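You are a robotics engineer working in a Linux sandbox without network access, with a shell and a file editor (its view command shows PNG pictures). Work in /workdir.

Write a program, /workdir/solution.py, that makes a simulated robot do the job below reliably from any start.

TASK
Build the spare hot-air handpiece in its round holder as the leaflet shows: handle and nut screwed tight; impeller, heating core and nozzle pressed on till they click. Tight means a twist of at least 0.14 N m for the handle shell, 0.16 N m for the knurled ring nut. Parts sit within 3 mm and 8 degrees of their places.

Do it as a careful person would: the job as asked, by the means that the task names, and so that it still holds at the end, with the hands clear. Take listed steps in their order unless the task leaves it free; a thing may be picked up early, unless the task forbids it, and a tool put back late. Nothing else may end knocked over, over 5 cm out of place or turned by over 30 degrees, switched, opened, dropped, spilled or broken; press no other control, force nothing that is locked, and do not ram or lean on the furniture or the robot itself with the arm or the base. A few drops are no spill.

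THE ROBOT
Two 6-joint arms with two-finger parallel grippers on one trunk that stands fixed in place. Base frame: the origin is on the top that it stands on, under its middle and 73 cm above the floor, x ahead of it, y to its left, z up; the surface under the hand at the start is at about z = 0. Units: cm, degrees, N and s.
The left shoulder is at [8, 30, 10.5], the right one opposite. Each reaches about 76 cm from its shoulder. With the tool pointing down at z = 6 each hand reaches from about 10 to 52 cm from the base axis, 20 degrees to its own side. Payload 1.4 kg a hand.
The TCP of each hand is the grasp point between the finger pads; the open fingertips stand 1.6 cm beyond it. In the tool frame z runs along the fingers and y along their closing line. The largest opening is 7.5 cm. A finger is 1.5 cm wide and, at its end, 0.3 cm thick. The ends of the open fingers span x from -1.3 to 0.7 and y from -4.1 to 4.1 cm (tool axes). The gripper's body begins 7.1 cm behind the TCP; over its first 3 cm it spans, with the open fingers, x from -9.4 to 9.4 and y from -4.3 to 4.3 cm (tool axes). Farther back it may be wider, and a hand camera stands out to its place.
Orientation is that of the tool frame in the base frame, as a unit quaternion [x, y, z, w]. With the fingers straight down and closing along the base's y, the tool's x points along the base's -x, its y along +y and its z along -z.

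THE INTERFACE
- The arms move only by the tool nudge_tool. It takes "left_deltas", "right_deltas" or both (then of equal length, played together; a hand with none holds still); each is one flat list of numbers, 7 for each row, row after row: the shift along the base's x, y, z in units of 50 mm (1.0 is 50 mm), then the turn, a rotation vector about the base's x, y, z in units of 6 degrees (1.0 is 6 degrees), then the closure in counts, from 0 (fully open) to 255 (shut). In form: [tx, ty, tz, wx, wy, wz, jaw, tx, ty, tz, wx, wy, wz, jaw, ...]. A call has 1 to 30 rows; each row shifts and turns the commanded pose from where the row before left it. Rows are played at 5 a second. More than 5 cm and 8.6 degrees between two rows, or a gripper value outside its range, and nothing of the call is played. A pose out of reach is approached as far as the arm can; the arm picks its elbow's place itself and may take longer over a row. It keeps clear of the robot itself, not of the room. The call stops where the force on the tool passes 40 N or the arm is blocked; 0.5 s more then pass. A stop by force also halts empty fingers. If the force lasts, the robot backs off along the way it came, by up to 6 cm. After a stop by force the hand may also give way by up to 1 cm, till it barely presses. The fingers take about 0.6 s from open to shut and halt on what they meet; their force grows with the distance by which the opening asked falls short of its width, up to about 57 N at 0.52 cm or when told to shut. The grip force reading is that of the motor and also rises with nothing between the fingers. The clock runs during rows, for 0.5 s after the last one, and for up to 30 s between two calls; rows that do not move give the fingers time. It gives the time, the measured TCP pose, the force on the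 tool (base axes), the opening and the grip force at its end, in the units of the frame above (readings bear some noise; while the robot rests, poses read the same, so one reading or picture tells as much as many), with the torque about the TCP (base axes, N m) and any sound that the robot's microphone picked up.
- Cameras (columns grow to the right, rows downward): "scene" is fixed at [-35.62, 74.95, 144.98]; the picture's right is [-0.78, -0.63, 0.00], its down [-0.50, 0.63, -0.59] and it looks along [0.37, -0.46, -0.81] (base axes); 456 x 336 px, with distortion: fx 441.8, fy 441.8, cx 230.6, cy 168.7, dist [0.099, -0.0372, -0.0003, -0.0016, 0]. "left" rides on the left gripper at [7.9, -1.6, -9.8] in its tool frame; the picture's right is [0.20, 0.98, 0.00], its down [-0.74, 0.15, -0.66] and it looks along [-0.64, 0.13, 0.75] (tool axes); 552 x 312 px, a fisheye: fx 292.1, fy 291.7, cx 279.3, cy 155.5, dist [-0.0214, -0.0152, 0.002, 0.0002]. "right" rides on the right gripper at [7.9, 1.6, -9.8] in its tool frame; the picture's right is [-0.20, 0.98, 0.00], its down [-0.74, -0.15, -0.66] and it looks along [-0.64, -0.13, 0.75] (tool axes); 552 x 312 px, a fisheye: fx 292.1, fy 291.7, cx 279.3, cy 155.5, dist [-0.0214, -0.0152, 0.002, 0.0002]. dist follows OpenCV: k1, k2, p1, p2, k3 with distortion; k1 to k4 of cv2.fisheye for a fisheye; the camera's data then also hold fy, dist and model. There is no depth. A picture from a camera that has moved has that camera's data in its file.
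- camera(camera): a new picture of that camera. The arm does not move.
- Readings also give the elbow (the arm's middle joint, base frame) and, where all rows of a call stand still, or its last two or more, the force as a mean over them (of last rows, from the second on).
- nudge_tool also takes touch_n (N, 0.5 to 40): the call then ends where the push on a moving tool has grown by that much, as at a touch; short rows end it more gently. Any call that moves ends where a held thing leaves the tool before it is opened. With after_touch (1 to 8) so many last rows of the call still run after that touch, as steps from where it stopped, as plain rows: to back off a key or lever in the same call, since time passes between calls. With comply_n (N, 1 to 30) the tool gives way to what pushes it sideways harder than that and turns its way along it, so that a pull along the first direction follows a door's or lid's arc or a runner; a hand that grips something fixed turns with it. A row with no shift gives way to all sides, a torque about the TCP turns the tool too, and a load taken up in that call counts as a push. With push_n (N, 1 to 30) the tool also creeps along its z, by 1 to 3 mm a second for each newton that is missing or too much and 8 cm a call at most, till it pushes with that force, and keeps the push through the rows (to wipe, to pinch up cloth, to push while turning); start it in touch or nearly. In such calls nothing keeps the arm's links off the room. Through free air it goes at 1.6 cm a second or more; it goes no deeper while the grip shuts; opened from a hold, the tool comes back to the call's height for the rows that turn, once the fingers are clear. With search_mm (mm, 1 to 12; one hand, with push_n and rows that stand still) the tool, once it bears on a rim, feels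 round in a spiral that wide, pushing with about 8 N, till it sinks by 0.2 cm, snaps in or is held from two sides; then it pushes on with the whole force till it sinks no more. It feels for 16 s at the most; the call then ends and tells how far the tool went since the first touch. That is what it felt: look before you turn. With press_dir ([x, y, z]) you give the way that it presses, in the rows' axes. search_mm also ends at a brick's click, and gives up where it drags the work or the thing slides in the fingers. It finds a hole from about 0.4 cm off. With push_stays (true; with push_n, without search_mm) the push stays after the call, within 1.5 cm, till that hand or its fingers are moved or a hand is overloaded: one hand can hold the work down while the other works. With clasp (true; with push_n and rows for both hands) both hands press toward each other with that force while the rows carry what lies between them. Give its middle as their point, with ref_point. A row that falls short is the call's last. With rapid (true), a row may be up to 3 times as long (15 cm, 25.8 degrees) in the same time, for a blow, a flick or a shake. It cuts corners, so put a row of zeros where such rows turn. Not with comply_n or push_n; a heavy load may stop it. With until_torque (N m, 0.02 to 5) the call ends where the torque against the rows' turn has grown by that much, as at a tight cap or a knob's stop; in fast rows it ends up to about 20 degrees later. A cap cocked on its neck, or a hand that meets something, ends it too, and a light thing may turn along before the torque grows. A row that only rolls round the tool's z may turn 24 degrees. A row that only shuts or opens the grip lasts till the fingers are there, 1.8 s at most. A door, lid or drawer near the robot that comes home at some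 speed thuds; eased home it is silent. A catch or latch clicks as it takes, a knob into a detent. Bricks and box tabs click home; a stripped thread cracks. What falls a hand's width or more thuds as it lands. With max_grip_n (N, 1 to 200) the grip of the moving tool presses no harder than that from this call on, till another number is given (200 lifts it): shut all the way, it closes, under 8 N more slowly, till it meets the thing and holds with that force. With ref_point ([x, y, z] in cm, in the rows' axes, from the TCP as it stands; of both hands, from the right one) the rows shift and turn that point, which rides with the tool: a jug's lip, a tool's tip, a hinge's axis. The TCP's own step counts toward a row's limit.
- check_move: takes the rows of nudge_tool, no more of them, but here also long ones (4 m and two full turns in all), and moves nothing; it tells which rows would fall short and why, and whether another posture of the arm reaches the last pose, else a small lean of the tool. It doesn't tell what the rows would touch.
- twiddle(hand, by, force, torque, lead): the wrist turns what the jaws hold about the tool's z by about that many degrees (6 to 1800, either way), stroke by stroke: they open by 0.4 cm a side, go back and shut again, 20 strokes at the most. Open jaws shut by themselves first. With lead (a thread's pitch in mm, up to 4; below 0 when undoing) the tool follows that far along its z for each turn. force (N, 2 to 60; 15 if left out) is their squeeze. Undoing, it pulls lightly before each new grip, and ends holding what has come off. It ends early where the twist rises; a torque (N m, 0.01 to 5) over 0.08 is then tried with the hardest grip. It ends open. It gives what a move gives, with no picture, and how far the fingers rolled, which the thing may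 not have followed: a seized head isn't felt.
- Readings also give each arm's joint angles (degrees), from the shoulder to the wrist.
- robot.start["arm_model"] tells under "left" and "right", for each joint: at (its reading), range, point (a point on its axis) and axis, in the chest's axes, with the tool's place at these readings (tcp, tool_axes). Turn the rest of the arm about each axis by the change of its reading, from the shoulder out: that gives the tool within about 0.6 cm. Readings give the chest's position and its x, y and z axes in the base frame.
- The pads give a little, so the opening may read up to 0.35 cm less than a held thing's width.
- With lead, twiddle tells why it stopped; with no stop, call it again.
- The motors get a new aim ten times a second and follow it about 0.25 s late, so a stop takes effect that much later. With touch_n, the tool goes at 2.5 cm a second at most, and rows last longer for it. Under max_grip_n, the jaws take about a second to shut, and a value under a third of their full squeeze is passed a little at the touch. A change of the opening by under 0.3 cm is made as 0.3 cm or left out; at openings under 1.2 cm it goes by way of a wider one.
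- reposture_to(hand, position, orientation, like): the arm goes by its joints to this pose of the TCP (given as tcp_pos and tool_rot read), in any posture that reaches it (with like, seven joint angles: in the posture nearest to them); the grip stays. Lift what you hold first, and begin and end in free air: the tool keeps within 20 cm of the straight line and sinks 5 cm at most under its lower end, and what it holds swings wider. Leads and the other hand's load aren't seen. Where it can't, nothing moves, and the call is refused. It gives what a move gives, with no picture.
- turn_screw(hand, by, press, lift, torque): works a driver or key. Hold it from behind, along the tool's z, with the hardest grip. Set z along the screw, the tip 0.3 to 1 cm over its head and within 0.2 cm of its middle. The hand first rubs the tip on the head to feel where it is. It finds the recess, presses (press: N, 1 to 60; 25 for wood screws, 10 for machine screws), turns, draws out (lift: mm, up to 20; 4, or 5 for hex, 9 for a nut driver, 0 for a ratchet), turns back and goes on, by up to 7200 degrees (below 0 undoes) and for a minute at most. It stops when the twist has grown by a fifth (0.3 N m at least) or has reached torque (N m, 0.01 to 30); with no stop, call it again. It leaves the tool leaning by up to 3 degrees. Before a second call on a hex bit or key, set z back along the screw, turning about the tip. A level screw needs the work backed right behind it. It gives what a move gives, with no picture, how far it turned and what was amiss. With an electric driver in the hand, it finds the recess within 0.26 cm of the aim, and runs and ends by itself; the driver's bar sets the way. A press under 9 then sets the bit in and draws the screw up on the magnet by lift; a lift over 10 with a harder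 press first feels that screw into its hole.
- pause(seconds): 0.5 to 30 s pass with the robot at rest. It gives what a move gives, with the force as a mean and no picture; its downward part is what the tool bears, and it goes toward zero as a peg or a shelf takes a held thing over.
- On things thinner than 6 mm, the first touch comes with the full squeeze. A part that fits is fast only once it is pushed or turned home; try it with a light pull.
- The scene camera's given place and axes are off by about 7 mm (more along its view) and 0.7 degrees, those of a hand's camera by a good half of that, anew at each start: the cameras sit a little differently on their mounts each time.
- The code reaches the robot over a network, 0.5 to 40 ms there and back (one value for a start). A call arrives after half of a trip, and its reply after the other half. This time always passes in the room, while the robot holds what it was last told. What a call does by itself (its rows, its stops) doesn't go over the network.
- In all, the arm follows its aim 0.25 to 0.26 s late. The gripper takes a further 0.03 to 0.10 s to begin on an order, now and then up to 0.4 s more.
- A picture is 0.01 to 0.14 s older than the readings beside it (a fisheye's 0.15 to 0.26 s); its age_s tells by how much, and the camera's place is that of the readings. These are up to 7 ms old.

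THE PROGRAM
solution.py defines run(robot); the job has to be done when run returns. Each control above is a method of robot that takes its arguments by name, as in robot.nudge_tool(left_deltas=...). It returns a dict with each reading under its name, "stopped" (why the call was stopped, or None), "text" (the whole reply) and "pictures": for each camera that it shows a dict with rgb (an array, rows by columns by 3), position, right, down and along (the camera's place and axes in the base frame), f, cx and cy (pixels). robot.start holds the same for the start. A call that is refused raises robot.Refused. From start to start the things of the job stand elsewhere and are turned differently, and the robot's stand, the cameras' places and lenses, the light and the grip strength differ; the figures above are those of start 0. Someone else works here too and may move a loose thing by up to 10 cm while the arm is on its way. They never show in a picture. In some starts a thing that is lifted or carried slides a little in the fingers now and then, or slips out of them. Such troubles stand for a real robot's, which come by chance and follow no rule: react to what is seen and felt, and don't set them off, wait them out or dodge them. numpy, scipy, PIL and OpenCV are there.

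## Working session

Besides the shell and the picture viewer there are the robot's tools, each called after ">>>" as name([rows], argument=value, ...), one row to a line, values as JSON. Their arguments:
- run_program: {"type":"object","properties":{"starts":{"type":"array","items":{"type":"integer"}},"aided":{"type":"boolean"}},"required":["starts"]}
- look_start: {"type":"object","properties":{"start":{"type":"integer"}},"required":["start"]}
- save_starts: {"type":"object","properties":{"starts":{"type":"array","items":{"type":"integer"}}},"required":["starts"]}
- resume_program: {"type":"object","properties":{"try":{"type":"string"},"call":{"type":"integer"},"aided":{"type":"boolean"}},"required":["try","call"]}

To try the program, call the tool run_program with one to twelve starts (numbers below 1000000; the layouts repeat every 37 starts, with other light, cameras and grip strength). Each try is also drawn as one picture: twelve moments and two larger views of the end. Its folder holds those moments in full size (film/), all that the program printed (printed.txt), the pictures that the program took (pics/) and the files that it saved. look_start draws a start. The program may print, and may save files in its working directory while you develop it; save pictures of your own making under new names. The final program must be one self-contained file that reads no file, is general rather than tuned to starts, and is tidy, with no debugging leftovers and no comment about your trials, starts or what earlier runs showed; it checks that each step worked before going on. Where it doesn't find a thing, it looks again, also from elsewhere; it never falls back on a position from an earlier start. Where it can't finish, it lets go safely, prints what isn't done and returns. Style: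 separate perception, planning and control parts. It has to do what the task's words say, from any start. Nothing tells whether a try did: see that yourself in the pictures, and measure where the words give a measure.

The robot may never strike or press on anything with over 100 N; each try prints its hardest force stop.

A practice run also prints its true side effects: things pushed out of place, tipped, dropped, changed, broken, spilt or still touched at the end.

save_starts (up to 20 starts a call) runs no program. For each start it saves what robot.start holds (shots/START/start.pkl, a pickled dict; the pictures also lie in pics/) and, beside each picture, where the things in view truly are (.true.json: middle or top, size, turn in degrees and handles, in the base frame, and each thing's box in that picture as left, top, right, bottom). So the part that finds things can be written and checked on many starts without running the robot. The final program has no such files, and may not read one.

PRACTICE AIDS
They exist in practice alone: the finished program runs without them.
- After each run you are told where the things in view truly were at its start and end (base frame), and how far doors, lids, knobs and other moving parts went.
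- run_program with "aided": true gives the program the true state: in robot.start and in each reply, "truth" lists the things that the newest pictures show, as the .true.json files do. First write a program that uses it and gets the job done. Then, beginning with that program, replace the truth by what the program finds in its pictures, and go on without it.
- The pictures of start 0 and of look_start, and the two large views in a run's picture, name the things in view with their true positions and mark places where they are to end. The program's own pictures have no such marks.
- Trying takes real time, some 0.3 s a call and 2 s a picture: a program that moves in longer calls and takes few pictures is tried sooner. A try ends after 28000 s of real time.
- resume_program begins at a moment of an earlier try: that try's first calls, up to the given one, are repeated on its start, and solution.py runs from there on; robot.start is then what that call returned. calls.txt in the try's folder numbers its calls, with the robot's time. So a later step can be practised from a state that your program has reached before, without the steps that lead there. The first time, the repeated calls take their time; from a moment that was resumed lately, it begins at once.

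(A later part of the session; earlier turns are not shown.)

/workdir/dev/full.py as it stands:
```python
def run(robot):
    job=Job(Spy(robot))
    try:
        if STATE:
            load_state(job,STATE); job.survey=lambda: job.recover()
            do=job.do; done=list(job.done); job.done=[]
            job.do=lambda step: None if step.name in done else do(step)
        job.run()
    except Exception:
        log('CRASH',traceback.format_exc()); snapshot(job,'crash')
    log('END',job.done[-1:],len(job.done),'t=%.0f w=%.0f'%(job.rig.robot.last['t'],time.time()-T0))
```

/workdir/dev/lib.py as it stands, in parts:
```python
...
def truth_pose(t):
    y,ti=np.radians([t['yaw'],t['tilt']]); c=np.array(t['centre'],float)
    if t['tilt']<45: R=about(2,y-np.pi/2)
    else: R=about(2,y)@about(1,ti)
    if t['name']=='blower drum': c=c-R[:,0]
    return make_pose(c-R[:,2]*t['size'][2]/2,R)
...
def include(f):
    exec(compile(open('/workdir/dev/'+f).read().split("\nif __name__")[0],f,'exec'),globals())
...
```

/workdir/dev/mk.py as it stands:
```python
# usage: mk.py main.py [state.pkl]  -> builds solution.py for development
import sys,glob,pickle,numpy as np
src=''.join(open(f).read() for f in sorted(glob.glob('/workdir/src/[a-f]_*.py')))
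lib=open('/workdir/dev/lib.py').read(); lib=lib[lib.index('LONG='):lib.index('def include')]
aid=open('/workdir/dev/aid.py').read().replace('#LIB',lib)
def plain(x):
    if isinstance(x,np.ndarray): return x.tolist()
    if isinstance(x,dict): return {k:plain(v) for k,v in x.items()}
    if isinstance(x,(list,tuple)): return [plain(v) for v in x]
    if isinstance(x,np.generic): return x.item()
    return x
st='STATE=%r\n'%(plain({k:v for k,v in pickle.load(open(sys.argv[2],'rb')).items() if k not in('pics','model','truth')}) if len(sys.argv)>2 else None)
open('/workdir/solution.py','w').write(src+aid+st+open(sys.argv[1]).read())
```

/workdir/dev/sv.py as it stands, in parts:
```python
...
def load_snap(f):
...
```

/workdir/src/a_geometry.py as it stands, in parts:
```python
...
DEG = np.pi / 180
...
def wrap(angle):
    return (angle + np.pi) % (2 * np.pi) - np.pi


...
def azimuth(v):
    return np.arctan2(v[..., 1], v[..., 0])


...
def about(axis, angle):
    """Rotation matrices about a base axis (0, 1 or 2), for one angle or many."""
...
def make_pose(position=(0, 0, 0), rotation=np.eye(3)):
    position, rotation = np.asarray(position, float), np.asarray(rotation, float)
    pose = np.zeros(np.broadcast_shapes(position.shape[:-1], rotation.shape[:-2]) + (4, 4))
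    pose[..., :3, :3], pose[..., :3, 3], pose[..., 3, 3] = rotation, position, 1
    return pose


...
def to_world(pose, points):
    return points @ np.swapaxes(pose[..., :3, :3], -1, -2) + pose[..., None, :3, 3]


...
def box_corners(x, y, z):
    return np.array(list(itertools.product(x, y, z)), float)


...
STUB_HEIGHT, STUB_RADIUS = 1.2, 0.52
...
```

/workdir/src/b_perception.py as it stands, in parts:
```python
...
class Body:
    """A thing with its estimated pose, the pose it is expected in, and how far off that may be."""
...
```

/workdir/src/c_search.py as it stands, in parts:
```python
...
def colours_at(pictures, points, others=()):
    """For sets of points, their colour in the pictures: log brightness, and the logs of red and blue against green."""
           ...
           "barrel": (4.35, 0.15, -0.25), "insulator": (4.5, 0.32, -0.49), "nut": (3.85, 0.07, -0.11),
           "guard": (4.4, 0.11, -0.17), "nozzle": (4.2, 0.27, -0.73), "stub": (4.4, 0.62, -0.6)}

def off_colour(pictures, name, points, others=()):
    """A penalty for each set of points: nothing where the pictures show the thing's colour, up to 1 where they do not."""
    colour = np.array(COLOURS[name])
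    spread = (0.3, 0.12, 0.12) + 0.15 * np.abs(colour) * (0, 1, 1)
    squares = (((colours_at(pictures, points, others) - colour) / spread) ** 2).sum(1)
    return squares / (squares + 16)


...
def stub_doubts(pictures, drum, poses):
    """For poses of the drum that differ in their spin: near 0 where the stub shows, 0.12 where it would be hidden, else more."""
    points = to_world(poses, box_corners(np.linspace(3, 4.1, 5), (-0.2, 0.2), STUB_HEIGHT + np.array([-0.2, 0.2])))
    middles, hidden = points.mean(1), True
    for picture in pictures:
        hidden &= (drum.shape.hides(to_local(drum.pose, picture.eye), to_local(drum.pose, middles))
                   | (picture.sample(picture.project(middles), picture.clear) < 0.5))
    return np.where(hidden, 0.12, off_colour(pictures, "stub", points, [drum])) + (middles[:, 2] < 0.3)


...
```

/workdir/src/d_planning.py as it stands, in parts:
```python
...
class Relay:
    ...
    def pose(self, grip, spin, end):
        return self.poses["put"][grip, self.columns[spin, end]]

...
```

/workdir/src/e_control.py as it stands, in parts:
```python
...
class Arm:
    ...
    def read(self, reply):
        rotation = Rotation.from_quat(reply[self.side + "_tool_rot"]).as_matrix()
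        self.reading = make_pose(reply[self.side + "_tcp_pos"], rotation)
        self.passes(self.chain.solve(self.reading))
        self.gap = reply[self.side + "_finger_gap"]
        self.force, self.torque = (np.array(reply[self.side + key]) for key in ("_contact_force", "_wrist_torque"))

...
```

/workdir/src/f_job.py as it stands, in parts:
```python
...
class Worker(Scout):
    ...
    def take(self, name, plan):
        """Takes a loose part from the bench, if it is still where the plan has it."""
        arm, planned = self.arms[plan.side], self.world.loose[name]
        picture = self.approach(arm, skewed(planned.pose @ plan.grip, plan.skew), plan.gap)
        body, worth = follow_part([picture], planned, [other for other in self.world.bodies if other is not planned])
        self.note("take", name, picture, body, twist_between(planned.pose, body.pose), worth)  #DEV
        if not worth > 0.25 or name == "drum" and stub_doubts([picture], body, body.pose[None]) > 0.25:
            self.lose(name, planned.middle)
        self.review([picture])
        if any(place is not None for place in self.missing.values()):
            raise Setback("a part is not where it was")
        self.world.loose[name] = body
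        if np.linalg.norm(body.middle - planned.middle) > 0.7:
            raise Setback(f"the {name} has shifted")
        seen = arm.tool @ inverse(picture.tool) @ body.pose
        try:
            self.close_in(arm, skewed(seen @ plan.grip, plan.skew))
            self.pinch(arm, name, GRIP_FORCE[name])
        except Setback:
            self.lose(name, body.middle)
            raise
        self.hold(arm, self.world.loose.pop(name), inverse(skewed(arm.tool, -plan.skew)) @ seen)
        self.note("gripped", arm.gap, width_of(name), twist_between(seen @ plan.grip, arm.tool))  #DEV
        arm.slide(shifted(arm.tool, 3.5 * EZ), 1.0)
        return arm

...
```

```bash
cd /workdir; export OMP_NUM_THREADS=1 OPENBLAS_NUM_THREADS=1; cat > dev/t13.py <<'E'
exec(open('/workdir/dev/lib.py').read()); include('sv.py')
for k in (0,1,2,4,5,7):
  for kind in ('survey','found_drum','take_drum'):
    st,cal,pics,W=load_snap('runs/030_start%d/s*_%s.pkl'%(k,kind)); b=W.loose['drum'] if kind!='take_drum' else Body('drum',st['body'][1])
    T=truth_pose(st['truth']['drum']); 
    e=wrap(azimuth(b.pose[:3,0])-azimuth(T[:3,0]))
    poses=b.pose@make_pose(rotation=about(2,np.array([0,45,90,135,180,225,270,315])*DEG-e))
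    points = to_world(poses, box_corners(np.linspace(3, 4.1, 5), (-0.2, 0.2), STUB_HEIGHT + np.array([-0.2, 0.2])))
    c=colours_at(pics,points,[b])
    print(k,kind[:5],'stub',c[0],'others',c[1:].mean(0),c[1:].max(0),stub_doubts(pics,b,poses))
E
python dev/t13.py
```

```text
0 surve stub [ 4.33  0.67 -0.68] others [ 4.46  0.29 -0.34] [ 4.8   0.32 -0.31] [0.02 0.22 0.19 0.26 0.18 0.25 0.28 0.25]
0 found stub [ 4.31  0.67 -0.7 ] others [ 4.38  0.3  -0.35] [ 4.69  0.32 -0.33] [0.02 0.19 0.2  0.31 0.19 0.22 0.21 0.2 ]
0 take_ stub [ 4.09  0.69 -0.88] others [ 3.68  0.17 -0.2 ] [4.56 0.24 0.03] [0.15 0.26 0.27 0.12 0.12 0.12 0.25 0.3 ]
1 surve stub [ 4.54  0.6  -0.65] others [ 4.64 -0.34 -0.24] [ 4.78 -0.32 -0.23] [0.02 0.6  0.6  0.59 0.59 0.62 0.62 0.58]
1 found stub [ 4.38  0.6  -0.69] others [ 4.47 -0.33 -0.23] [ 4.67 -0.22 -0.22] [0.01 0.62 0.61 0.56 0.6  0.58 0.54 0.61]
1 take_ stub [ 4.36  0.68 -0.7 ] others [ 4.11 -0.25 -0.21] [ 4.57  0.06 -0.04] [0.02 0.6  0.56 0.12 0.12 0.58 0.6  0.58]
2 surve stub [ 4.43  0.57 -0.58] others [ 4.44 -0.11 -0.26] [ 4.67  0.23 -0.23] [0.   0.27 0.28 0.4  0.61 0.58 0.57 0.58]
2 found stub [ 4.18  0.63 -0.72] others [ 4.18 -0.12 -0.26] [ 4.61  0.24 -0.21] [0.05 0.27 0.24 0.48 0.59 0.59 0.59 0.6 ]
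2 take_ stub [ 4.54  0.64 -0.7 ] others [ 4.15 -0.15 -0.21] [ 4.68  0.24 -0.04] [0.03 0.32 0.25 0.12 0.12 0.12 0.62 0.63]
4 surve stub [ 4.36  0.65 -0.67] others [ 4.48  0.25 -0.28] [ 4.67  0.26 -0.24] [0.01 0.23 0.26 0.26 0.26 0.25 0.28 0.28]
4 found stub [ 4.26  0.66 -0.69] others [ 4.34  0.25 -0.29] [ 4.6   0.27 -0.27] [0.03 0.28 0.26 0.25 0.24 0.25 0.26 0.39]
4 take_ stub [ 4.43  0.69 -0.74] others [ 4.08  0.22 -0.23] [4.61 0.28 0.04] [0.03 0.23 0.26 0.12 0.12 0.12 0.26 0.27]
5 surve stub [ 4.03  0.64 -0.63] others [ 4.25  0.28 -0.3 ] [ 4.56  0.32 -0.17] [0.09 0.19 0.21 0.38 0.26 0.21 0.24 0.34]
5 found stub [ 3.53  0.69 -0.59] others [ 4.    0.29 -0.31] [ 4.2   0.31 -0.3 ] [0.35 0.33 0.22 0.27 0.32 0.26 0.24 0.3 ]
5 take_ stub [ 3.58  0.64 -0.54] others [ 3.7   0.23 -0.24] [ 4.44  0.3  -0.01] [0.12 0.25 0.21 0.31 0.19 0.18 0.12 0.12]
7 surve stub [ 4.53  0.56 -0.55] others [ 4.24  0.17 -0.2 ] [4.81 0.21 0.03] [0.02 0.38 0.38 0.31 0.35 0.33 0.12 0.32]
7 found stub [ 4.08  0.6  -0.61] others [ 4.15  0.2  -0.25] [ 4.34  0.22 -0.24] [0.07 0.3  0.31 0.29 0.29 0.32 0.35 0.38]
7 take_ stub [ 4.29  0.63 -0.63] others [ 3.6   0.14 -0.15] [4.42 0.22 0.06] [0.01 0.45 0.36 0.28 0.12 0.12 0.12 0.3 ]
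```

```bash
cd /workdir; export OMP_NUM_THREADS=1 OPENBLAS_NUM_THREADS=1; python - <<'E'
import re
p='src/c_search.py'; s=open(p).read()
s=s.replace('''"nozzle": (4.2, 0.27, -0.73), "stub": (4.4, 0.62, -0.6)}''','''"nozzle": (4.2, 0.27, -0.73)}
STUB_HUE, STUB_HIDDEN = (0.63, -0.67), 0.3''')
s=s.replace('''    """For poses of the drum that differ in their spin: near 0 where the stub shows, 0.12 where it would be hidden, else more."""''','''    """For poses of the drum that differ in their spin: how far the hue at the stub's place is from the stub's."""''')
s=s.replace('''    return np.where(hidden, 0.12, off_colour(pictures, "stub", points, [drum])) + (middles[:, 2] < 0.3)''','''    off_hue = np.linalg.norm(colours_at(pictures, points, [drum])[:, 1:] - STUB_HUE, axis=1)
    return np.where(hidden, STUB_HIDDEN, np.minimum(off_hue, 0.5)) + (middles[:, 2] < 0.3)''')
open(p,'w').write(s)
p='src/f_job.py'; s=open(p).read()
s=s.replace('''stub_doubts([picture], body, body.pose[None]) > 0.25''','''stub_doubts([picture], body, body.pose[None]) > STUB_HIDDEN''')
open(p,'w').write(s)
E
python dev/t13.py | sed 's/stub .*\] \[0/[0/' ; python dev/t12.py | grep yaw | cut -c1-40; python dev/mk.py dev/full.py
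```

```text
0 surve [0.04 0.47 0.46 0.44 0.46 0.49 0.49 0.5 ]
0 found [0.06 0.45 0.44 0.47 0.46 0.45 0.44 0.46]
0 take_ [0.21 0.5  0.5  0.3  0.3  0.3  0.5  0.5 ]
1 surve [0.04 0.5  0.5  0.5  0.5  0.5  0.5  0.5 ]
1 found [0.03 0.5  0.5  0.5  0.5  0.5  0.5  0.5 ]
1 take_ [0.06 0.5  0.5  0.3  0.3  0.5  0.5  0.5 ]
2 surve [0.1 0.5 0.5 0.5 0.5 0.5 0.5 0.5]
2 found [0.05 0.5  0.5  0.5  0.5  0.5  0.5  0.5 ]
2 take_ [0.04 0.5  0.5  0.3  0.3  0.3  0.5  0.5 ]
4 surve [0.02 0.5  0.5  0.5  0.5  0.5  0.5  0.5 ]
4 found [0.04 0.5  0.5  0.5  0.5  0.5  0.5  0.5 ]
4 take_ [0.09 0.5  0.5  0.3  0.3  0.3  0.5  0.5 ]
5 surve [0.04 0.46 0.45 0.5  0.49 0.48 0.5  0.5 ]
5 found [0.1  0.47 0.48 0.5  0.5  0.47 0.5  0.5 ]
5 take_ [0.3  0.48 0.47 0.5  0.47 0.45 0.3  0.3 ]
7 surve [0.13 0.5  0.5  0.5  0.5  0.5  0.3  0.5 ]
7 found [0.06 0.5  0.5  0.5  0.5  0.5  0.5  0.5 ]
7 take_ [0.04 0.5  0.5  0.5  0.3  0.3  0.3  0.5 ]
0 yaw err 0 3 stub [0.01 0.44 0.44 0.46 
1 yaw err 1 1 stub [0.03 0.5  0.5  0.5  
2 yaw err 1 1 stub [0.05 0.5  0.5  0.5  
4 yaw err -1 -0 stub [0.04 0.5  0.5  0.5
5 yaw err -0 -2 stub [0.1  0.48 0.48 0.5
7 yaw err 2 2 stub [0.07 0.5  0.5  0.5  
```

>>> run_program(starts=[0,1,3,4,5,7,8,10,12,14,16,6], aided=true)

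```text
start 0: the program ran to its end; ended at 1807 s after 1487 calls; force stops 0; side effects: none; picture: runs/031_start0/film.png
truly, at the start (base frame, cm): blower drum middle [13.0, 15.9, 2.0], turned 21.0 degrees; blower motor middle [29.8, 1.2, 2.6], turned -61.0 degrees; yellow damper ring middle [24.5, 24.3, 1.4], turned -28.0 degrees; blue grip sleeve middle [21.4, 15.4, 2.5], turned -143.0 degrees; red trim ring middle [36.3, 26.1, 0.6], turned -143.0 degrees; mica sleeve middle [19.6, -37.4, 2.5], turned -176.0 degrees; steel barrel middle [20.9, -7.7, 3.7], turned 54.0 degrees; orange insulating ring middle [25.5, -13.9, 0.4], turned -173.0 degrees; perforated heat guard middle [44.6, -15.0, 1.6], turned -43.0 degrees; white impeller middle [40.2, 18.6, 0.7], turned 34.0 degrees; handle shell middle [40.7, -2.6, 2.3], turned -96.0 degrees; ceramic heating core middle [20.0, -1.5, 0.9], turned 19.0 degrees; knurled ring nut middle [36.8, -19.7, 1.4], turned -105.0 degrees; brass nozzle middle [16.8, -18.9, 1.1], turned 75.0 degrees; scrap tray middle [26.5, -46.5, 0.9], turned -90.0 degrees; leaflet middle [49.4, -57.0, 13.3], turned -90.0 degrees
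truly, at the end (base frame, cm): blower drum middle [32.0, -6.0, 2.8], turned -92.0 degrees; blue grip sleeve middle [33.1, -6.1, 10.9], turned -159.0 degrees; red trim ring middle [33.0, -6.1, 14.0], turned -164.0 degrees; steel barrel middle [33.1, -6.0, 19.7], turned 110.0 degrees; perforated heat guard middle [33.1, -6.0, 19.3], turned -15.0 degrees; handle shell middle [33.0, -6.0, 10.4], turned 119.0 degrees; knurled ring nut middle [33.0, -6.0, 16.3], turned -77.0 degrees; brass nozzle middle [33.1, -6.0, 24.1], turned -1.0 degrees; scrap tray middle [26.5, -46.5, 0.9], turned -90.0 degrees; new blue charging board middle [23.0, -57.5, 1.8], turned -90.0 degrees; white rest block middle [23.0, -57.5, 0.7], turned -90.0 degrees; leaflet middle [49.4, -57.0, 13.3], turned -90.0 degrees; orange back cover middle [19.5, -67.5, 3.4], turned -90.0 degrees
Trying again, as the nut does not come tight.
Trying again, as the nut does not come tight.
Trying again, as the nozzle has shifted.

start 1: the program ran to its end; ended at 475 s after 329 calls; force stops 0; side effects: none; picture: runs/031_start1/film.png
truly, at the start (base frame, cm): blower drum middle [22.8, -4.5, 2.0], turned -167.0 degrees; blower motor middle [20.3, 18.9, 2.6], turned 133.0 degrees; yellow damper ring middle [35.9, 35.8, 1.4], turned -161.0 degrees; blue grip sleeve middle [39.1, 26.5, 2.5], turned 19.0 degrees; red trim ring middle [46.1, 10.6, 0.6], turned -169.0 degrees; mica sleeve middle [28.7, 11.5, 2.5], turned 84.0 degrees; steel barrel middle [34.4, -15.0, 3.7], turned -25.0 degrees; orange insulating ring middle [34.9, -7.2, 0.4], turned -152.0 degrees; perforated heat guard middle [12.8, -12.2, 1.6], turned 102.0 degrees; white impeller middle [40.9, -7.0, 0.7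], turned -80.0 degrees; handle shell middle [20.6, 8.2, 2.3], turned -29.0 degrees; ceramic heating core middle [40.9, 13.0, 0.9], turned 89.0 degrees; knurled ring nut middle [42.1, -16.1, 1.4], turned 54.0 degrees; brass nozzle middle [20.9, -18.0, 1.1], turned 23.0 degrees; scrap tray middle [26.5, -36.5, 0.9], turned -90.0 degrees; leaflet middle [49.4, -47.0, 13.3], turned -90.0 degrees
truly, at the end (base frame, cm): blower drum middle [32.0, 4.0, 2.8], turned -90.0 degrees; blower motor middle [34.1, 17.8, 2.6], turned -166.0 degrees; yellow damper ring middle [35.9, 35.8, 1.4], turned -161.0 degrees; blue grip sleeve middle [39.1, 26.5, 2.5], turned 19.0 degrees; red trim ring middle [46.1, 10.6, 0.6], turned -169.0 degrees; mica sleeve middle [28.7, 11.5, 2.5], turned 84.0 degrees; steel barrel middle [34.4, -15.0, 3.7], turned -25.0 degrees; orange insulating ring middle [34.9, -7.2, 0.4], turned -152.0 degrees; perforated heat guard middle [12.8, -12.2, 1.6], turned 102.0 degrees; white impeller middle [40.9, -7.0, 0.7], turned -80.0 degrees; handle shell middle [20.6, 8.2, 2.3], turned -29.0 degrees; ceramic heating core middle [40.9, 13.0, 0.9], turned 89.0 degrees; knurled ring nut middle [42.1, -16.1, 1.4], turned 54.0 degrees; brass nozzle middle [20.9, -18.0, 1.1], turned 23.0 degrees; scrap tray middle [26.5, -36.5, 0.9], turned -90.0 degrees; new blue charging board middle [23.0, -47.5, 1.8], turned -90.0 degrees
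Trying again, as the drum slipped out of the left hand.
Trying again, as there is no free way for the right arm.
Trying again, as there is no free way for the right arm.
Trying again, as there is no free way for the right arm.
Trying again, as there is no free way for the right arm.
Trying again, as there is no free way for the right arm.
Trying again, as there is no free way for the right arm.
Trying again, as there is no free way for the right arm.
Trying again, as there is no free way for the right arm.
Trying again, as there is no free way for the right arm.
Stopped, as the motor could not be fitted. Not done: motor, damper, impeller, handle, sleeve, trim, core, mica, barrel, insulator, nut, guard, nozzle

start 3: the program ran to its end; ended at 1121 s after 808 calls; force stops 0; side effects: none; picture: runs/031_start3/film.png
truly, at the start (base frame, cm): blower drum middle [32.8, 39.2, 2.0], turned 34.0 degrees; blower motor middle [31.3, 23.6, 2.6], turned -134.0 degrees; yellow damper ring middle [24.1, 12.4, 1.4], turned 128.0 degrees; blue grip sleeve middle [40.5, 20.4, 2.5], turned 6.0 degrees; red trim ring middle [16.0, 28.4, 0.6], turned 155.0 degrees; mica sleeve middle [23.4, -17.3, 2.5], turned -113.0 degrees; steel barrel middle [23.8, -0.8, 3.7], turned -62.0 degrees; orange insulating ring middle [35.6, -4.6, 0.4], turned 98.0 degrees; perforated heat guard middle [22.4, 21.1, 1.6], turned -135.0 degrees; white impeller middle [38.5, 48.4, 0.7], turned 85.0 degrees; handle shell middle [17.8, 38.9, 2.3], turned -152.0 degrees; ceramic heating core middle [34.5, 1.9, 0.9], turned 1.0 degrees; knurled ring nut middle [38.3, 6.7, 1.4], turned -84.0 degrees; brass nozzle middle [13.6, -7.4, 1.1], turned 123.0 degrees; leaflet middle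 [49.4, -37.0, 13.3], turned -90.0 degrees; scrap tray middle [26.5, -26.5, 0.9], turned -90.0 degrees
truly, at the end (base frame, cm): blower drum middle [32.0, 14.0, 2.8], turned -91.0 degrees; blower motor middle [32.6, 14.1, 4.0], turned -145.0 degrees; yellow damper ring middle [24.1, 12.4, 1.4], turned 128.0 degrees; blue grip sleeve middle [40.5, 20.4, 2.5], turned 6.0 degrees; red trim ring middle [16.0, 28.4, 0.6], turned 155.0 degrees; mica sleeve middle [23.4, -17.3, 2.5], turned -113.0 degrees; steel barrel middle [23.8, -0.8, 3.7], turned -62.0 degrees; orange insulating ring middle [35.6, -4.6, 0.4], turned 98.0 degrees; perforated heat guard middle [22.4, 21.1, 1.6], turned -135.0 degrees; white impeller middle [38.5, 48.4, 0.7], turned 85.0 degrees; handle shell middle [17.8, 38.9, 2.3], turned -152.0 degrees; ceramic heating core middle [34.5, 1.9, 0.9], turned 1.0 degrees; knurled ring nut middle [38.3, 6.7, 1.4], turned -84.0 degrees; brass nozzle middle [13.6, -7.4, 1.1], turned 123.0 degrees; new blue charging board middle [23.0, -37.5, 1.8], turned -90.0 degrees; white rest block middle [23.0, -37.5, 0.7], turned -90.0 degrees
Trying again, as the motor is not on the stack.
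Trying again, as the motor was not found.
Trying again, as the motor was not found.
Trying again, as the motor was not found.
Trying again, as the motor was not found.
Trying again, as the motor was not found.
Trying again, as the motor was not found.
Trying again, as the motor was not found.
Trying again, as the motor was not found.
Stopped, as the motor could not be fitted. Not done: motor, damper, impeller, handle, sleeve, trim, core, mica, barrel, insulator, nut, guard, nozzle

start 4: the program ran to its end; ended at 2135 s after 1711 calls; force stops 2, the hardest at 47 N; side effects: none; picture: runs/031_start4/film.png
truly, at the start (base frame, cm): blower drum middle [14.3, 51.2, 2.0], turned 18.0 degrees; blower motor middle [27.1, 48.3, 2.6], turned -64.0 degrees; yellow damper ring middle [25.2, 61.1, 1.4], turned 21.0 degrees; blue grip sleeve middle [16.3, 60.6, 2.5], turned 62.0 degrees; red trim ring middle [16.3, 40.0, 0.6], turned -54.0 degrees; mica sleeve middle [15.5, 21.5, 2.5], turned -162.0 degrees; steel barrel middle [29.9, 20.3, 3.7], turned 112.0 degrees; orange insulating ring middle [12.5, 4.2, 0.4], turned 148.0 degrees; perforated heat guard middle [23.3, 35.4, 1.6], turned 95.0 degrees; white impeller middle [41.0, 62.8, 0.7], turned 84.0 degrees; handle shell middle [42.4, 44.1, 6.6], turned -104.0 degrees; ceramic heating core middle [24.6, 27.9, 0.9], turned -133.0 degrees; knurled ring nut middle [43.0, 35.4, 1.4], turned 121.0 degrees; brass nozzle middle [29.6, 8.8, 1.1], turned -96.0 degrees; leaflet middle [49.6, -17.1, 13.3], turned -89.0 degrees; orange back cover middle [19.5, -27.5, 3.4], turned -90.0 degrees
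truly, at the end (base frame, cm): blower drum middle [19.3, 34.5, 4.1], turned 177.0 degrees; blue grip sleeve middle [18.2, 23.8, 2.3], turned 169.0 degrees; red trim ring middle [17.5, 20.2, 2.2], turned 158.0 degrees; mica sleeve middle [33.0, 33.9, 3.3], turned -91.0 degrees; steel barrel middle [29.9, 20.3, 3.7], turned 113.0 degrees; orange insulating ring middle [12.5, 4.2, 0.4], turned 148.0 degrees; perforated heat guard middle [18.9, 38.5, 1.6], turned 98.0 degrees; handle shell middle [18.5, 27.0, 2.5], turned 0.0 degrees; ceramic heating core middle [17.8, 18.2, 1.9], turned -169.0 degrees; knurled ring nut middle [43.0, 35.4, 1.4], turned 121.0 degrees; brass nozzle middle [29.6, 8.8, 1.1], turned -96.0 degrees; orange back cover middle [19.5, -27.5, 3.4], turned -90.0 degrees; green round cell middle [24.2, -49.6, 3.7], turned -90.0 degrees; green round cell middle [19.8, -49.6, 3.7], turned -90.0 degrees; wooden cell block middle [22.0, -54.0, 0.8], turned -90.0 degrees; new blue charging board middle [23.0, -17.5, 1.8], turned -90.0 degrees
Trying again, as the drum does not slide home.
Trying again, as the left hand's fingers met something.
Trying again, as the mica does not slide home.
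Trying again, as the mica is not on the stack.
Trying again, as the mica was not found.
Trying again, as the mica was not found.
Trying again, as the mica was not found.
Trying again, as the mica was not found.
Trying again, as the mica was not found.
Trying again, as the mica was not found.
Trying again, as the mica was not found.
Stopped, as the mica could not be fitted. Not done: mica, barrel, insulator, nut, guard, nozzle

start 5: the program ran to its end; ended at 484 s after 364 calls; force stops 0; side effects: none; picture: runs/031_start5/film.png
truly, at the start (base frame, cm): blower drum middle [58.9, 30.3, 2.0], turned 138.0 degrees; blower motor middle [23.6, 34.4, 2.6], turned 151.0 degrees; yellow damper ring middle [21.2, -1.2, 1.4], turned 39.0 degrees; blue grip sleeve middle [43.0, 28.6, 2.5], turned 50.0 degrees; red trim ring middle [31.6, -9.7, 0.6], turned -94.0 degrees; mica sleeve middle [41.8, -11.1, 2.5], turned -69.0 degrees; steel barrel middle [20.4, -25.4, 3.7], turned 91.0 degrees; orange insulating ring middle [34.7, -15.9, 0.4], turned -127.0 degrees; perforated heat guard middle [19.6, 14.4, 1.6], turned -166.0 degrees; white impeller middle [42.3, 8.3, 0.7], turned -28.0 degrees; handle shell middle [28.0, 21.2, 2.3], turned -86.0 degrees; ceramic heating core middle [24.2, -18.9, 0.9], turned -168.0 degrees; knurled ring nut middle [23.9, -10.0, 1.4], turned 152.0 degrees; brass nozzle middle [35.4, -24.1, 1.1], turned -5.0 degrees; scrap tray middle [26.5, -36.5, 0.9], turned -90.0 degrees; leaflet middle [49.4, -47.0, 13.3], turned -90.0 degrees
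truly, at the end (base frame, cm): blower drum middle [32.0, 4.0, 2.8], turned -90.0 degrees; blower motor middle [15.7, 6.2, 2.6], turned 30.0 degrees; yellow damper ring middle [21.2, -1.2, 1.4], turned 39.0 degrees; blue grip sleeve middle [43.0, 28.6, 2.5], turned 50.0 degrees; red trim ring middle [31.6, -9.7, 0.6], turned -94.0 degrees; mica sleeve middle [41.8, -11.1, 2.5], turned -69.0 degrees; steel barrel middle [20.4, -25.4, 3.7], turned 91.0 degrees; orange insulating ring middle [34.7, -15.9, 0.4], turned -127.0 degrees; perforated heat guard middle [19.6, 14.4, 1.6], turned -166.0 degrees; white impeller middle [42.3, 8.3, 0.7], turned -28.0 degrees; handle shell middle [28.0, 21.2, 2.3], turned -86.0 degrees; ceramic heating core middle [24.2, -18.9, 0.9], turned -168.0 degrees; knurled ring nut middle [23.9, -10.0, 1.4], turned 152.0 degrees; brass nozzle middle [35.4, -24.1, 1.1], turned -5.0 degrees; scrap tray middle [26.5, -36.5, 0.9], turned -90.0 degrees; new blue charging board middle [23.0, -47.5, 1.8], turned -90.0 degrees
Trying again, as there is no free way for the right arm.
Trying again, as there is no free way for the right arm.
Trying again, as there is no free way for the right arm.
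Trying again, as there is no free way for the right arm.
Trying again, as there is no free way for the right arm.
Trying again, as there is no free way for the right arm.
Trying again, as there is no free way for the right arm.
Trying again, as there is no free way for the right arm.
Trying again, as there is no free way for the right arm.
Trying again, as there is no free way for the right arm.
Trying again, as there is no free way for the right arm.
Stopped, as the motor could not be fitted. Not done: motor, damper, impeller, handle, sleeve, trim, core, mica, barrel, insulator, nut, guard, nozzle

start 7: the program ran to its end; ended at 1668 s after 1149 calls; force stops 0; side effects: none; picture: runs/031_start7/film.png
truly, at the start (base frame, cm): blower drum middle [56.3, 55.0, 2.0], turned -126.0 degrees; blower motor middle [15.2, 49.5, 2.6], turned -162.0 degrees; yellow damper ring middle [18.6, 63.3, 1.4], turned 72.0 degrees; blue grip sleeve middle [26.4, 39.4, 2.5], turned -43.0 degrees; red trim ring middle [33.8, 35.1, 0.6], turned -84.0 degrees; mica sleeve middle [13.4, 28.0, 2.5], turned -1.0 degrees; steel barrel middle [6.3, 9.0, 3.7], turned 102.0 degrees; orange insulating ring middle [38.6, -1.8, 0.4], turned -70.0 degrees; perforated heat guard middle [29.7, 2.0, 1.6], turned 37.0 degrees; white impeller middle [35.1, 58.6, 0.7], turned -118.0 degrees; handle shell middle [29.5, 49.9, 2.3], turned -142.0 degrees; ceramic heating core middle [10.6, 0.8, 0.9], turned -140.0 degrees; knurled ring nut middle [26.2, 14.8, 1.4], turned 179.0 degrees; brass nozzle middle [22.6, 29.6, 1.1], turned 22.0 degrees; leaflet middle [49.4, -27.0, 13.3], turned -90.0 degrees; new blue charging board middle [23.0, -27.5, 1.8], turned -90.0 degrees
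truly, at the end (base frame, cm): blower drum middle [32.0, 24.0, 2.8], turned -92.0 degrees; blue grip sleeve middle [33.0, 24.0, 10.9], turned -102.0 degrees; red trim ring middle [33.0, 24.0, 14.0], turned -112.0 degrees; mica sleeve middle [13.4, 28.0, 2.5], turned -1.0 degrees; steel barrel middle [6.3, 9.0, 3.7], turned 102.0 degrees; orange insulating ring middle [38.6, -1.8, 0.4], turned -70.0 degrees; perforated heat guard middle [29.7, 2.0, 1.6], turned 37.0 degrees; handle shell middle [33.0, 23.9, 10.4], turned 44.0 degrees; ceramic heating core middle [33.0, 23.9, 19.2], turned 114.0 degrees; knurled ring nut middle [25.9, 12.2, 1.4], turned -176.0 degrees; brass nozzle middle [19.7, 6.0, 1.1], turned -61.0 degrees; orange back cover middle [19.5, -37.5, 3.4], turned -90.0 degrees; new blue charging board middle [23.0, -27.5, 1.8], turned -90.0 degrees; white rest block middle [23.0, -27.5, 0.7], turned -90.0 degrees; leaflet middle [49.4, -27.0, 13.3], turned -90.0 degrees; green round cell middle [24.2, -59.6, 3.7], turned -90.0 degrees
Trying again, as the core has shifted.
Trying again, as there is no way to bring the mica to the stack.
Trying again, as there is no way to bring the mica to the stack.
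Trying again, as there is no way to bring the mica to the stack.
Trying again, as there is no way to bring the mica to the stack.
Trying again, as there is no way to bring the mica to the stack.
Trying again, as there is no way to bring the mica to the stack.
Trying again, as there is no way to bring the mica to the stack.
Trying again, as there is no way to bring the mica to the stack.
Trying again, as there is no way to bring the mica to the stack.
Stopped, as the mica could not be fitted. Not done: mica, barrel, insulator, nut, guard, nozzle

start 8: the program ran to its end; ended at 1092 s after 703 calls; force stops 0; side effects: none; picture: runs/031_start8/film.png
truly, at the start (base frame, cm): blower drum middle [26.5, 40.0, 2.0], turned 129.0 degrees; blower motor middle [4.7, 42.7, 2.6], turned 17.0 degrees; yellow damper ring middle [15.0, 53.6, 1.4], turned -83.0 degrees; blue grip sleeve middle [32.7, 50.4, 2.5], turned 167.0 degrees; red trim ring middle [21.1, 27.3, 0.6], turned -137.0 degrees; mica sleeve middle [16.7, 8.4, 2.5], turned 84.0 degrees; steel barrel middle [23.9, 13.7, 3.7], turned -1.0 degrees; orange insulating ring middle [29.4, 15.1, 0.4], turned -12.0 degrees; perforated heat guard middle [42.0, 2.1, 1.6], turned -59.0 degrees; white impeller middle [43.1, 58.9, 0.7], turned 69.0 degrees; handle shell middle [42.1, 25.6, 2.6], turned -142.0 degrees; ceramic heating core middle [27.9, 8.5, 0.9], turned 17.0 degrees; knurled ring nut middle [6.5, 13.6, 1.4], turned 18.0 degrees; brass nozzle middle [27.5, 3.0, 1.1], turned -9.0 degrees; leaflet middle [49.4, -27.0, 13.3], turned -90.0 degrees; new blue charging board middle [23.0, -27.5, 1.8], turned -90.0 degrees
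truly, at the end (base frame, cm): blower drum middle [31.9, 24.1, 2.8], turned -89.0 degrees; blower motor middle [4.7, 42.7, 2.6], turned 17.0 degrees; yellow damper ring middle [38.0, 9.9, 1.4], turned 172.0 degrees; blue grip sleeve middle [24.0, 37.9, 2.5], turned 150.0 degrees; red trim ring middle [18.0, -1.9, 0.6], turned 118.0 degrees; mica sleeve middle [16.7, 8.4, 2.5], turned 84.0 degrees; steel barrel middle [23.9, 13.7, 3.7], turned -1.0 degrees; orange insulating ring middle [29.4, 15.1, 0.4], turned -12.0 degrees; perforated heat guard middle [42.0, 2.1, 1.6], turned -59.0 degrees; white impeller middle [43.1, 58.9, 0.7], turned 69.0 degrees; handle shell middle [42.1, 25.6, 2.6], turned -142.0 degrees; ceramic heating core middle [27.9, 8.5, 0.9], turned 17.0 degrees; knurled ring nut middle [6.5, 13.6, 1.4], turned 18.0 degrees; brass nozzle middle [27.5, 3.0, 1.1], turned -9.0 degrees; orange back cover middle [19.5, -37.5, 3.4], turned -90.0 degrees; new blue charging board middle [23.0, -27.5, 1.8], turned -90.0 degrees
Trying again, as there is no way to bring the motor to the stack.
Trying again, as there is no way to bring the motor to the stack.
Trying again, as there is no way to bring the motor to the stack.
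Trying again, as there is no way to bring the motor to the stack.
Trying again, as there is no way to bring the motor to the stack.
Trying again, as there is no way to bring the motor to the stack.
Trying again, as there is no way to bring the motor to the stack.
Trying again, as there is no way to bring the motor to the stack.
Trying again, as there is no way to bring the motor to the stack.
Stopped, as the motor could not be fitted. Not done: motor, damper, impeller, handle, sleeve, trim, core, mica, barrel, insulator, nut, guard, nozzle

start 10: the program ran to its end; ended at 1423 s after 1120 calls; force stops 0; side effects: none; picture: runs/031_start10/film.png
truly, at the start (base frame, cm): blower drum middle [8.7, -14.2, 2.0], turned -152.0 degrees; blower motor middle [17.4, -0.9, 2.6], turned 134.0 degrees; yellow damper ring middle [19.4, 17.4, 1.4], turned 126.0 degrees; blue grip sleeve middle [34.8, 12.4, 2.5], turned 82.0 degrees; red trim ring middle [20.9, -9.5, 0.6], turned -16.0 degrees; mica sleeve middle [30.2, -12.9, 2.5], turned -18.0 degrees; steel barrel middle [43.6, -15.1, 3.7], turned 24.0 degrees; orange insulating ring middle [33.8, -24.1, 0.4], turned 101.0 degrees; perforated heat guard middle [28.3, -25.4, 1.6], turned -92.0 degrees; white impeller middle [32.6, 27.0, 0.7], turned 20.0 degrees; handle shell middle [49.4, 26.6, 2.3], turned 125.0 degrees; ceramic heating core middle [40.2, -2.8, 0.9], turned -118.0 degrees; knurled ring nut middle [43.0, -26.0, 1.4], turned -173.0 degrees; brass nozzle middle [35.5, -30.1, 1.1], turned 61.0 degrees; scrap tray middle [26.5, -46.5, 0.9], turned -90.0 degrees; leaflet middle [49.4, -57.0, 13.3], turned -90.0 degrees
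truly, at the end (base frame, cm): blower drum middle [32.0, -6.0, 2.8], turned -92.0 degrees; blue grip sleeve middle [33.0, -6.1, 10.9], turned 68.0 degrees; red trim ring middle [33.0, -6.1, 14.0], turned 13.0 degrees; steel barrel middle [33.0, -6.1, 19.7], turned 54.0 degrees; perforated heat guard middle [33.0, -6.1, 19.3], turned -92.0 degrees; handle shell middle [33.0, -6.0, 10.4], turned 28.0 degrees; knurled ring nut middle [33.0, -6.0, 16.3], turned -159.0 degrees; brass nozzle middle [33.1, -6.1, 24.1], turned -160.0 degrees; scrap tray middle [26.5, -46.5, 0.9], turned -90.0 degrees; new blue charging board middle [23.0, -57.5, 1.8], turned -90.0 degrees; white rest block middle [23.0, -57.5, 0.7], turned -90.0 degrees; leaflet middle [49.4, -57.0, 13.3], turned -90.0 degrees; orange back cover middle [19.5, -67.5, 3.4], turned -90.0 degrees; ribbed zoom ring middle [23.5, 74.0, 1.0], turned -90.0 degrees
Trying again, as a part is not where it was.
Trying again, as a part is not where it was.
Trying again, as the nozzle has shifted.

start 12: the program ran to its end; ended at 1283 s after 863 calls; force stops 0; side effects: none; picture: runs/031_start12/film.png
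truly, at the start (base frame, cm): blower drum middle [33.1, 23.8, 2.0], turned 96.0 degrees; blower motor middle [15.6, 19.4, 2.6], turned 133.0 degrees; yellow damper ring middle [40.0, 13.3, 1.4], turned -10.0 degrees; blue grip sleeve middle [26.0, 12.8, 2.5], turned 58.0 degrees; red trim ring middle [32.6, 40.0, 0.6], turned 11.0 degrees; mica sleeve middle [43.0, 7.1, 2.5], turned 176.0 degrees; steel barrel middle [10.1, -15.8, 3.7], turned -138.0 degrees; orange insulating ring middle [42.7, 20.0, 0.4], turned -1.0 degrees; perforated heat guard middle [28.0, -3.3, 1.6], turned 73.0 degrees; white impeller middle [52.3, 32.4, 0.7], turned 121.0 degrees; handle shell middle [13.2, 8.6, 2.3], turned -16.0 degrees; ceramic heating core middle [16.5, -31.9, 0.9], turned -178.0 degrees; knurled ring nut middle [25.6, 2.7, 1.4], turned -2.0 degrees; brass nozzle middle [40.9, -13.3, 1.1], turned -42.0 degrees; scrap tray middle [26.5, -36.5, 0.9], turned -90.0 degrees; leaflet middle [49.4, -47.0, 13.3], turned -90.0 degrees
truly, at the end (base frame, cm): blower drum middle [32.0, 4.0, 2.8], turned -91.0 degrees; blower motor middle [32.7, 4.3, 4.0], turned 104.0 degrees; yellow damper ring middle [40.0, 13.3, 1.4], turned -10.0 degrees; blue grip sleeve middle [26.0, 12.8, 2.5], turned 58.0 degrees; red trim ring middle [32.6, 40.0, 0.6], turned 11.0 degrees; mica sleeve middle [43.0, 7.1, 2.5], turned 176.0 degrees; steel barrel middle [10.1, -15.8, 3.7], turned -138.0 degrees; orange insulating ring middle [42.7, 20.0, 0.4], turned -1.0 degrees; perforated heat guard middle [28.0, -3.3, 1.6], turned 73.0 degrees; white impeller middle [52.3, 32.4, 0.7], turned 121.0 degrees; handle shell middle [13.2, 8.6, 2.3], turned -16.0 degrees; ceramic heating core middle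 [16.5, -31.9, 0.9], turned -178.0 degrees; knurled ring nut middle [25.6, 2.7, 1.4], turned -2.0 degrees; brass nozzle middle [40.9, -13.3, 1.1], turned -42.0 degrees; scrap tray middle [26.5, -36.5, 0.9], turned -90.0 degrees; new blue charging board middle [23.0, -47.5, 1.8], turned -90.0 degrees
Trying again, as the motor is not on the stack.
Trying again, as a part is not where it was.
Trying again, as a part is not where it was.
Trying again, as a part is not where it was.
Trying again, as the motor was not found.
Trying again, as the motor was not found.
Trying again, as a part is not where it was.
Trying again, as the motor was not found.
Trying again, as the motor was not found.
Stopped, as the motor could not be fitted. Not done: motor, damper, impeller, handle, sleeve, trim, core, mica, barrel, insulator, nut, guard, nozzle

start 14: the program ran to its end; ended at 1521 s after 1178 calls; force stops 0; side effects: none; picture: runs/031_start14/film.png
truly, at the start (base frame, cm): blower drum middle [14.4, 11.7, 2.0], turned 44.0 degrees; blower motor middle [23.3, 15.9, 2.6], turned 25.0 degrees; yellow damper ring middle [24.2, 9.9, 1.4], turned -24.0 degrees; blue grip sleeve middle [25.1, -3.2, 2.5], turned -24.0 degrees; red trim ring middle [15.9, -0.5, 0.6], turned 154.0 degrees; mica sleeve middle [43.0, -15.1, 2.5], turned 62.0 degrees; steel barrel middle [35.0, -37.4, 3.7], turned 69.0 degrees; orange insulating ring middle [42.5, -8.7, 0.4], turned 0.0 degrees; perforated heat guard middle [5.0, -15.5, 1.6], turned -34.0 degrees; white impeller middle [44.7, 16.7, 0.7], turned -3.0 degrees; handle shell middle [32.1, 22.8, 2.3], turned -30.0 degrees; ceramic heating core middle [40.9, 5.0, 0.9], turned 39.0 degrees; knurled ring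 nut middle [17.2, -24.9, 1.4], turned -169.0 degrees; brass nozzle middle [28.4, -16.4, 1.1], turned -169.0 degrees; scrap tray middle [26.5, -46.5, 0.9], turned -90.0 degrees; leaflet middle [59.6, -9.7, 13.3], turned -91.0 degrees
truly, at the end (base frame, cm): blower drum middle [32.0, -6.0, 2.8], turned -91.0 degrees; blue grip sleeve middle [33.0, -6.0, 10.9], turned -20.0 degrees; red trim ring middle [33.0, -6.0, 14.0], turned 174.0 degrees; steel barrel middle [33.0, -6.1, 19.7], turned 141.0 degrees; perforated heat guard middle [33.0, -6.1, 19.3], turned 53.0 degrees; handle shell middle [33.0, -6.0, 10.4], turned -61.0 degrees; knurled ring nut middle [33.0, -6.0, 16.3], turned -94.0 degrees; brass nozzle middle [33.1, -6.0, 24.1], turned 106.0 degrees; scrap tray middle [26.5, -46.5, 0.9], turned -90.0 degrees; new blue charging board middle [23.0, -57.5, 1.8], turned -90.0 degrees; white rest block middle [23.0, -57.5, 0.7], turned -90.0 degrees; leaflet middle [49.4, -57.0, 13.3], turned -90.0 degrees; orange back cover middle [19.5, -67.5, 3.4], turned -90.0 degrees; leaflet middle [59.6, -9.7, 13.3], turned -91.0 degrees
Trying again, as a part is not where it was.
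Trying again, as the nut does not come tight.
Trying again, as the nozzle has shifted.

start 16: the program ran to its end; ended at 304 s after 225 calls; force stops 0; side effects: none; picture: runs/031_start16/film.png
truly, at the start (base frame, cm): blower drum middle [20.8, -29.9, 2.0], turned -111.0 degrees; blower motor middle [32.5, -25.4, 2.6], turned -114.0 degrees; yellow damper ring middle [18.1, -7.4, 1.4], turned -28.0 degrees; blue grip sleeve middle [38.2, 15.6, 2.5], turned 71.0 degrees; red trim ring middle [36.1, 3.0, 0.6], turned 170.0 degrees; mica sleeve middle [25.3, -19.3, 2.5], turned -107.0 degrees; steel barrel middle [39.5, -29.4, 3.7], turned 148.0 degrees; orange insulating ring middle [37.8, -4.3, 0.4], turned -138.0 degrees; perforated heat guard middle [37.7, -15.8, 1.6], turned 82.0 degrees; white impeller middle [14.0, 20.1, 0.7], turned -85.0 degrees; handle shell middle [11.6, 5.7, 2.3], turned -62.0 degrees; ceramic heating core middle [24.8, 6.8, 0.9], turned -22.0 degrees; knurled ring nut middle [25.9, -3.5, 1.4], turned 34.0 degrees; brass nozzle middle [19.0, -13.8, 1.1], turned 16.0 degrees; leaflet middle [53.9, -16.2, 13.3], turned -91.0 degrees; scrap tray middle [21.5, -51.5, 0.9], turned -90.0 degrees
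truly, at the end (base frame, cm): blower drum middle [27.0, -11.0, 2.8], turned -91.0 degrees; blower motor middle [28.0, -11.0, 3.8], turned -84.0 degrees; yellow damper ring middle [28.0, -11.0, 3.6], turned -44.0 degrees; blue grip sleeve middle [38.2, 15.6, 2.5], turned 71.0 degrees; mica sleeve middle [25.3, -19.3, 2.5], turned -107.0 degrees; steel barrel middle [39.5, -29.4, 3.7], turned 148.0 degrees; perforated heat guard middle [37.7, -15.8, 1.6], turned 82.0 degrees; white impeller middle [14.0, 20.1, 0.7], turned -85.0 degrees; handle shell middle [11.6, 5.7, 2.3], turned -62.0 degrees; ceramic heating core middle [24.8, 6.8, 0.9], turned -22.0 degrees; knurled ring nut middle [25.9, -3.5, 1.4], turned 34.0 degrees; brass nozzle middle [19.0, -13.8, 1.1], turned 16.0 degrees; ribbed zoom ring middle [18.5, 69.0, 1.0], turned -90.0 degrees; zoom objective middle [18.5, 77.5, 4.4], turned -90.0 degrees
Trying again, as the right hand's fingers met something.
Trying again, as the right hand's fingers met something.
Stopped, as row 11 steps farther than a row can; nothing moved. Not done: impeller, handle, sleeve, trim, core, mica, barrel, insulator, nut, guard, nozzle

start 6: the program ran to its end; ended at 2485 s after 1811 calls; force stops 0; side effects: none; picture: runs/031_start6/film.png
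truly, at the start (base frame, cm): blower drum middle [28.5, 23.6, 2.0], turned -171.0 degrees; blower motor middle [41.8, 24.2, 2.6], turned 117.0 degrees; yellow damper ring middle [8.6, 12.7, 1.4], turned -179.0 degrees; blue grip sleeve middle [19.6, 7.8, 2.5], turned 173.0 degrees; red trim ring middle [29.2, -14.5, 0.6], turned -4.0 degrees; mica sleeve middle [39.8, -6.8, 2.5], turned -132.0 degrees; steel barrel middle [20.1, -14.9, 3.7], turned -73.0 degrees; orange insulating ring middle [37.3, 17.1, 0.4], turned -175.0 degrees; perforated heat guard middle [27.1, -2.5, 1.6], turned 161.0 degrees; white impeller middle [20.4, -5.9, 0.7], turned -104.0 degrees; handle shell middle [35.4, 39.7, 2.3], turned 113.0 degrees; ceramic heating core middle [25.8, 15.6, 0.9], turned 153.0 degrees; knurled ring nut middle [41.0, 5.2, 1.4], turned 135.0 degrees; brass nozzle middle [33.5, -2.4, 1.4], turned 110.0 degrees; scrap tray middle [26.5, -36.5, 0.9], turned -90.0 degrees; leaflet middle [49.4, -47.0, 13.3], turned -90.0 degrees
truly, at the end (base frame, cm): blower drum middle [32.0, 4.0, 2.8], turned -92.0 degrees; blue grip sleeve middle [33.0, 4.0, 10.9], turned 146.0 degrees; red trim ring middle [33.1, 3.9, 14.0], turned 14.0 degrees; steel barrel middle [33.1, 3.9, 19.7], turned -54.0 degrees; perforated heat guard middle [33.1, 4.0, 19.3], turned 161.0 degrees; handle shell middle [33.0, 3.9, 10.4], turned -77.0 degrees; knurled ring nut middle [33.0, 3.9, 16.3], turned 75.0 degrees; brass nozzle middle [33.1, 4.0, 24.1], turned -62.0 degrees; scrap tray middle [26.5, -36.5, 0.9], turned -90.0 degrees; new blue charging board middle [23.0, -47.5, 1.8], turned -90.0 degrees; white rest block middle [23.0, -47.5, 0.7], turned -90.0 degrees; orange back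 cover middle [19.5, -57.5, 3.4], turned -90.0 degrees; leaflet middle [49.4, -47.0, 13.3], turned -90.0 degrees; leaflet middle [57.5, 11.8, 13.3], turned -95.0 degrees
Trying again, as the nut does not come tight.
Trying again, as the nozzle was not found.
Trying again, as a part is not where it was.
Trying again, as a part is not where it was.
Trying again, as a part is not where it was.
Trying again, as a part is not where it was.
Trying again, as a part is not where it was.
Trying again, as the fingers did not close on the nozzle.
Trying again, as a part is not where it was.
```

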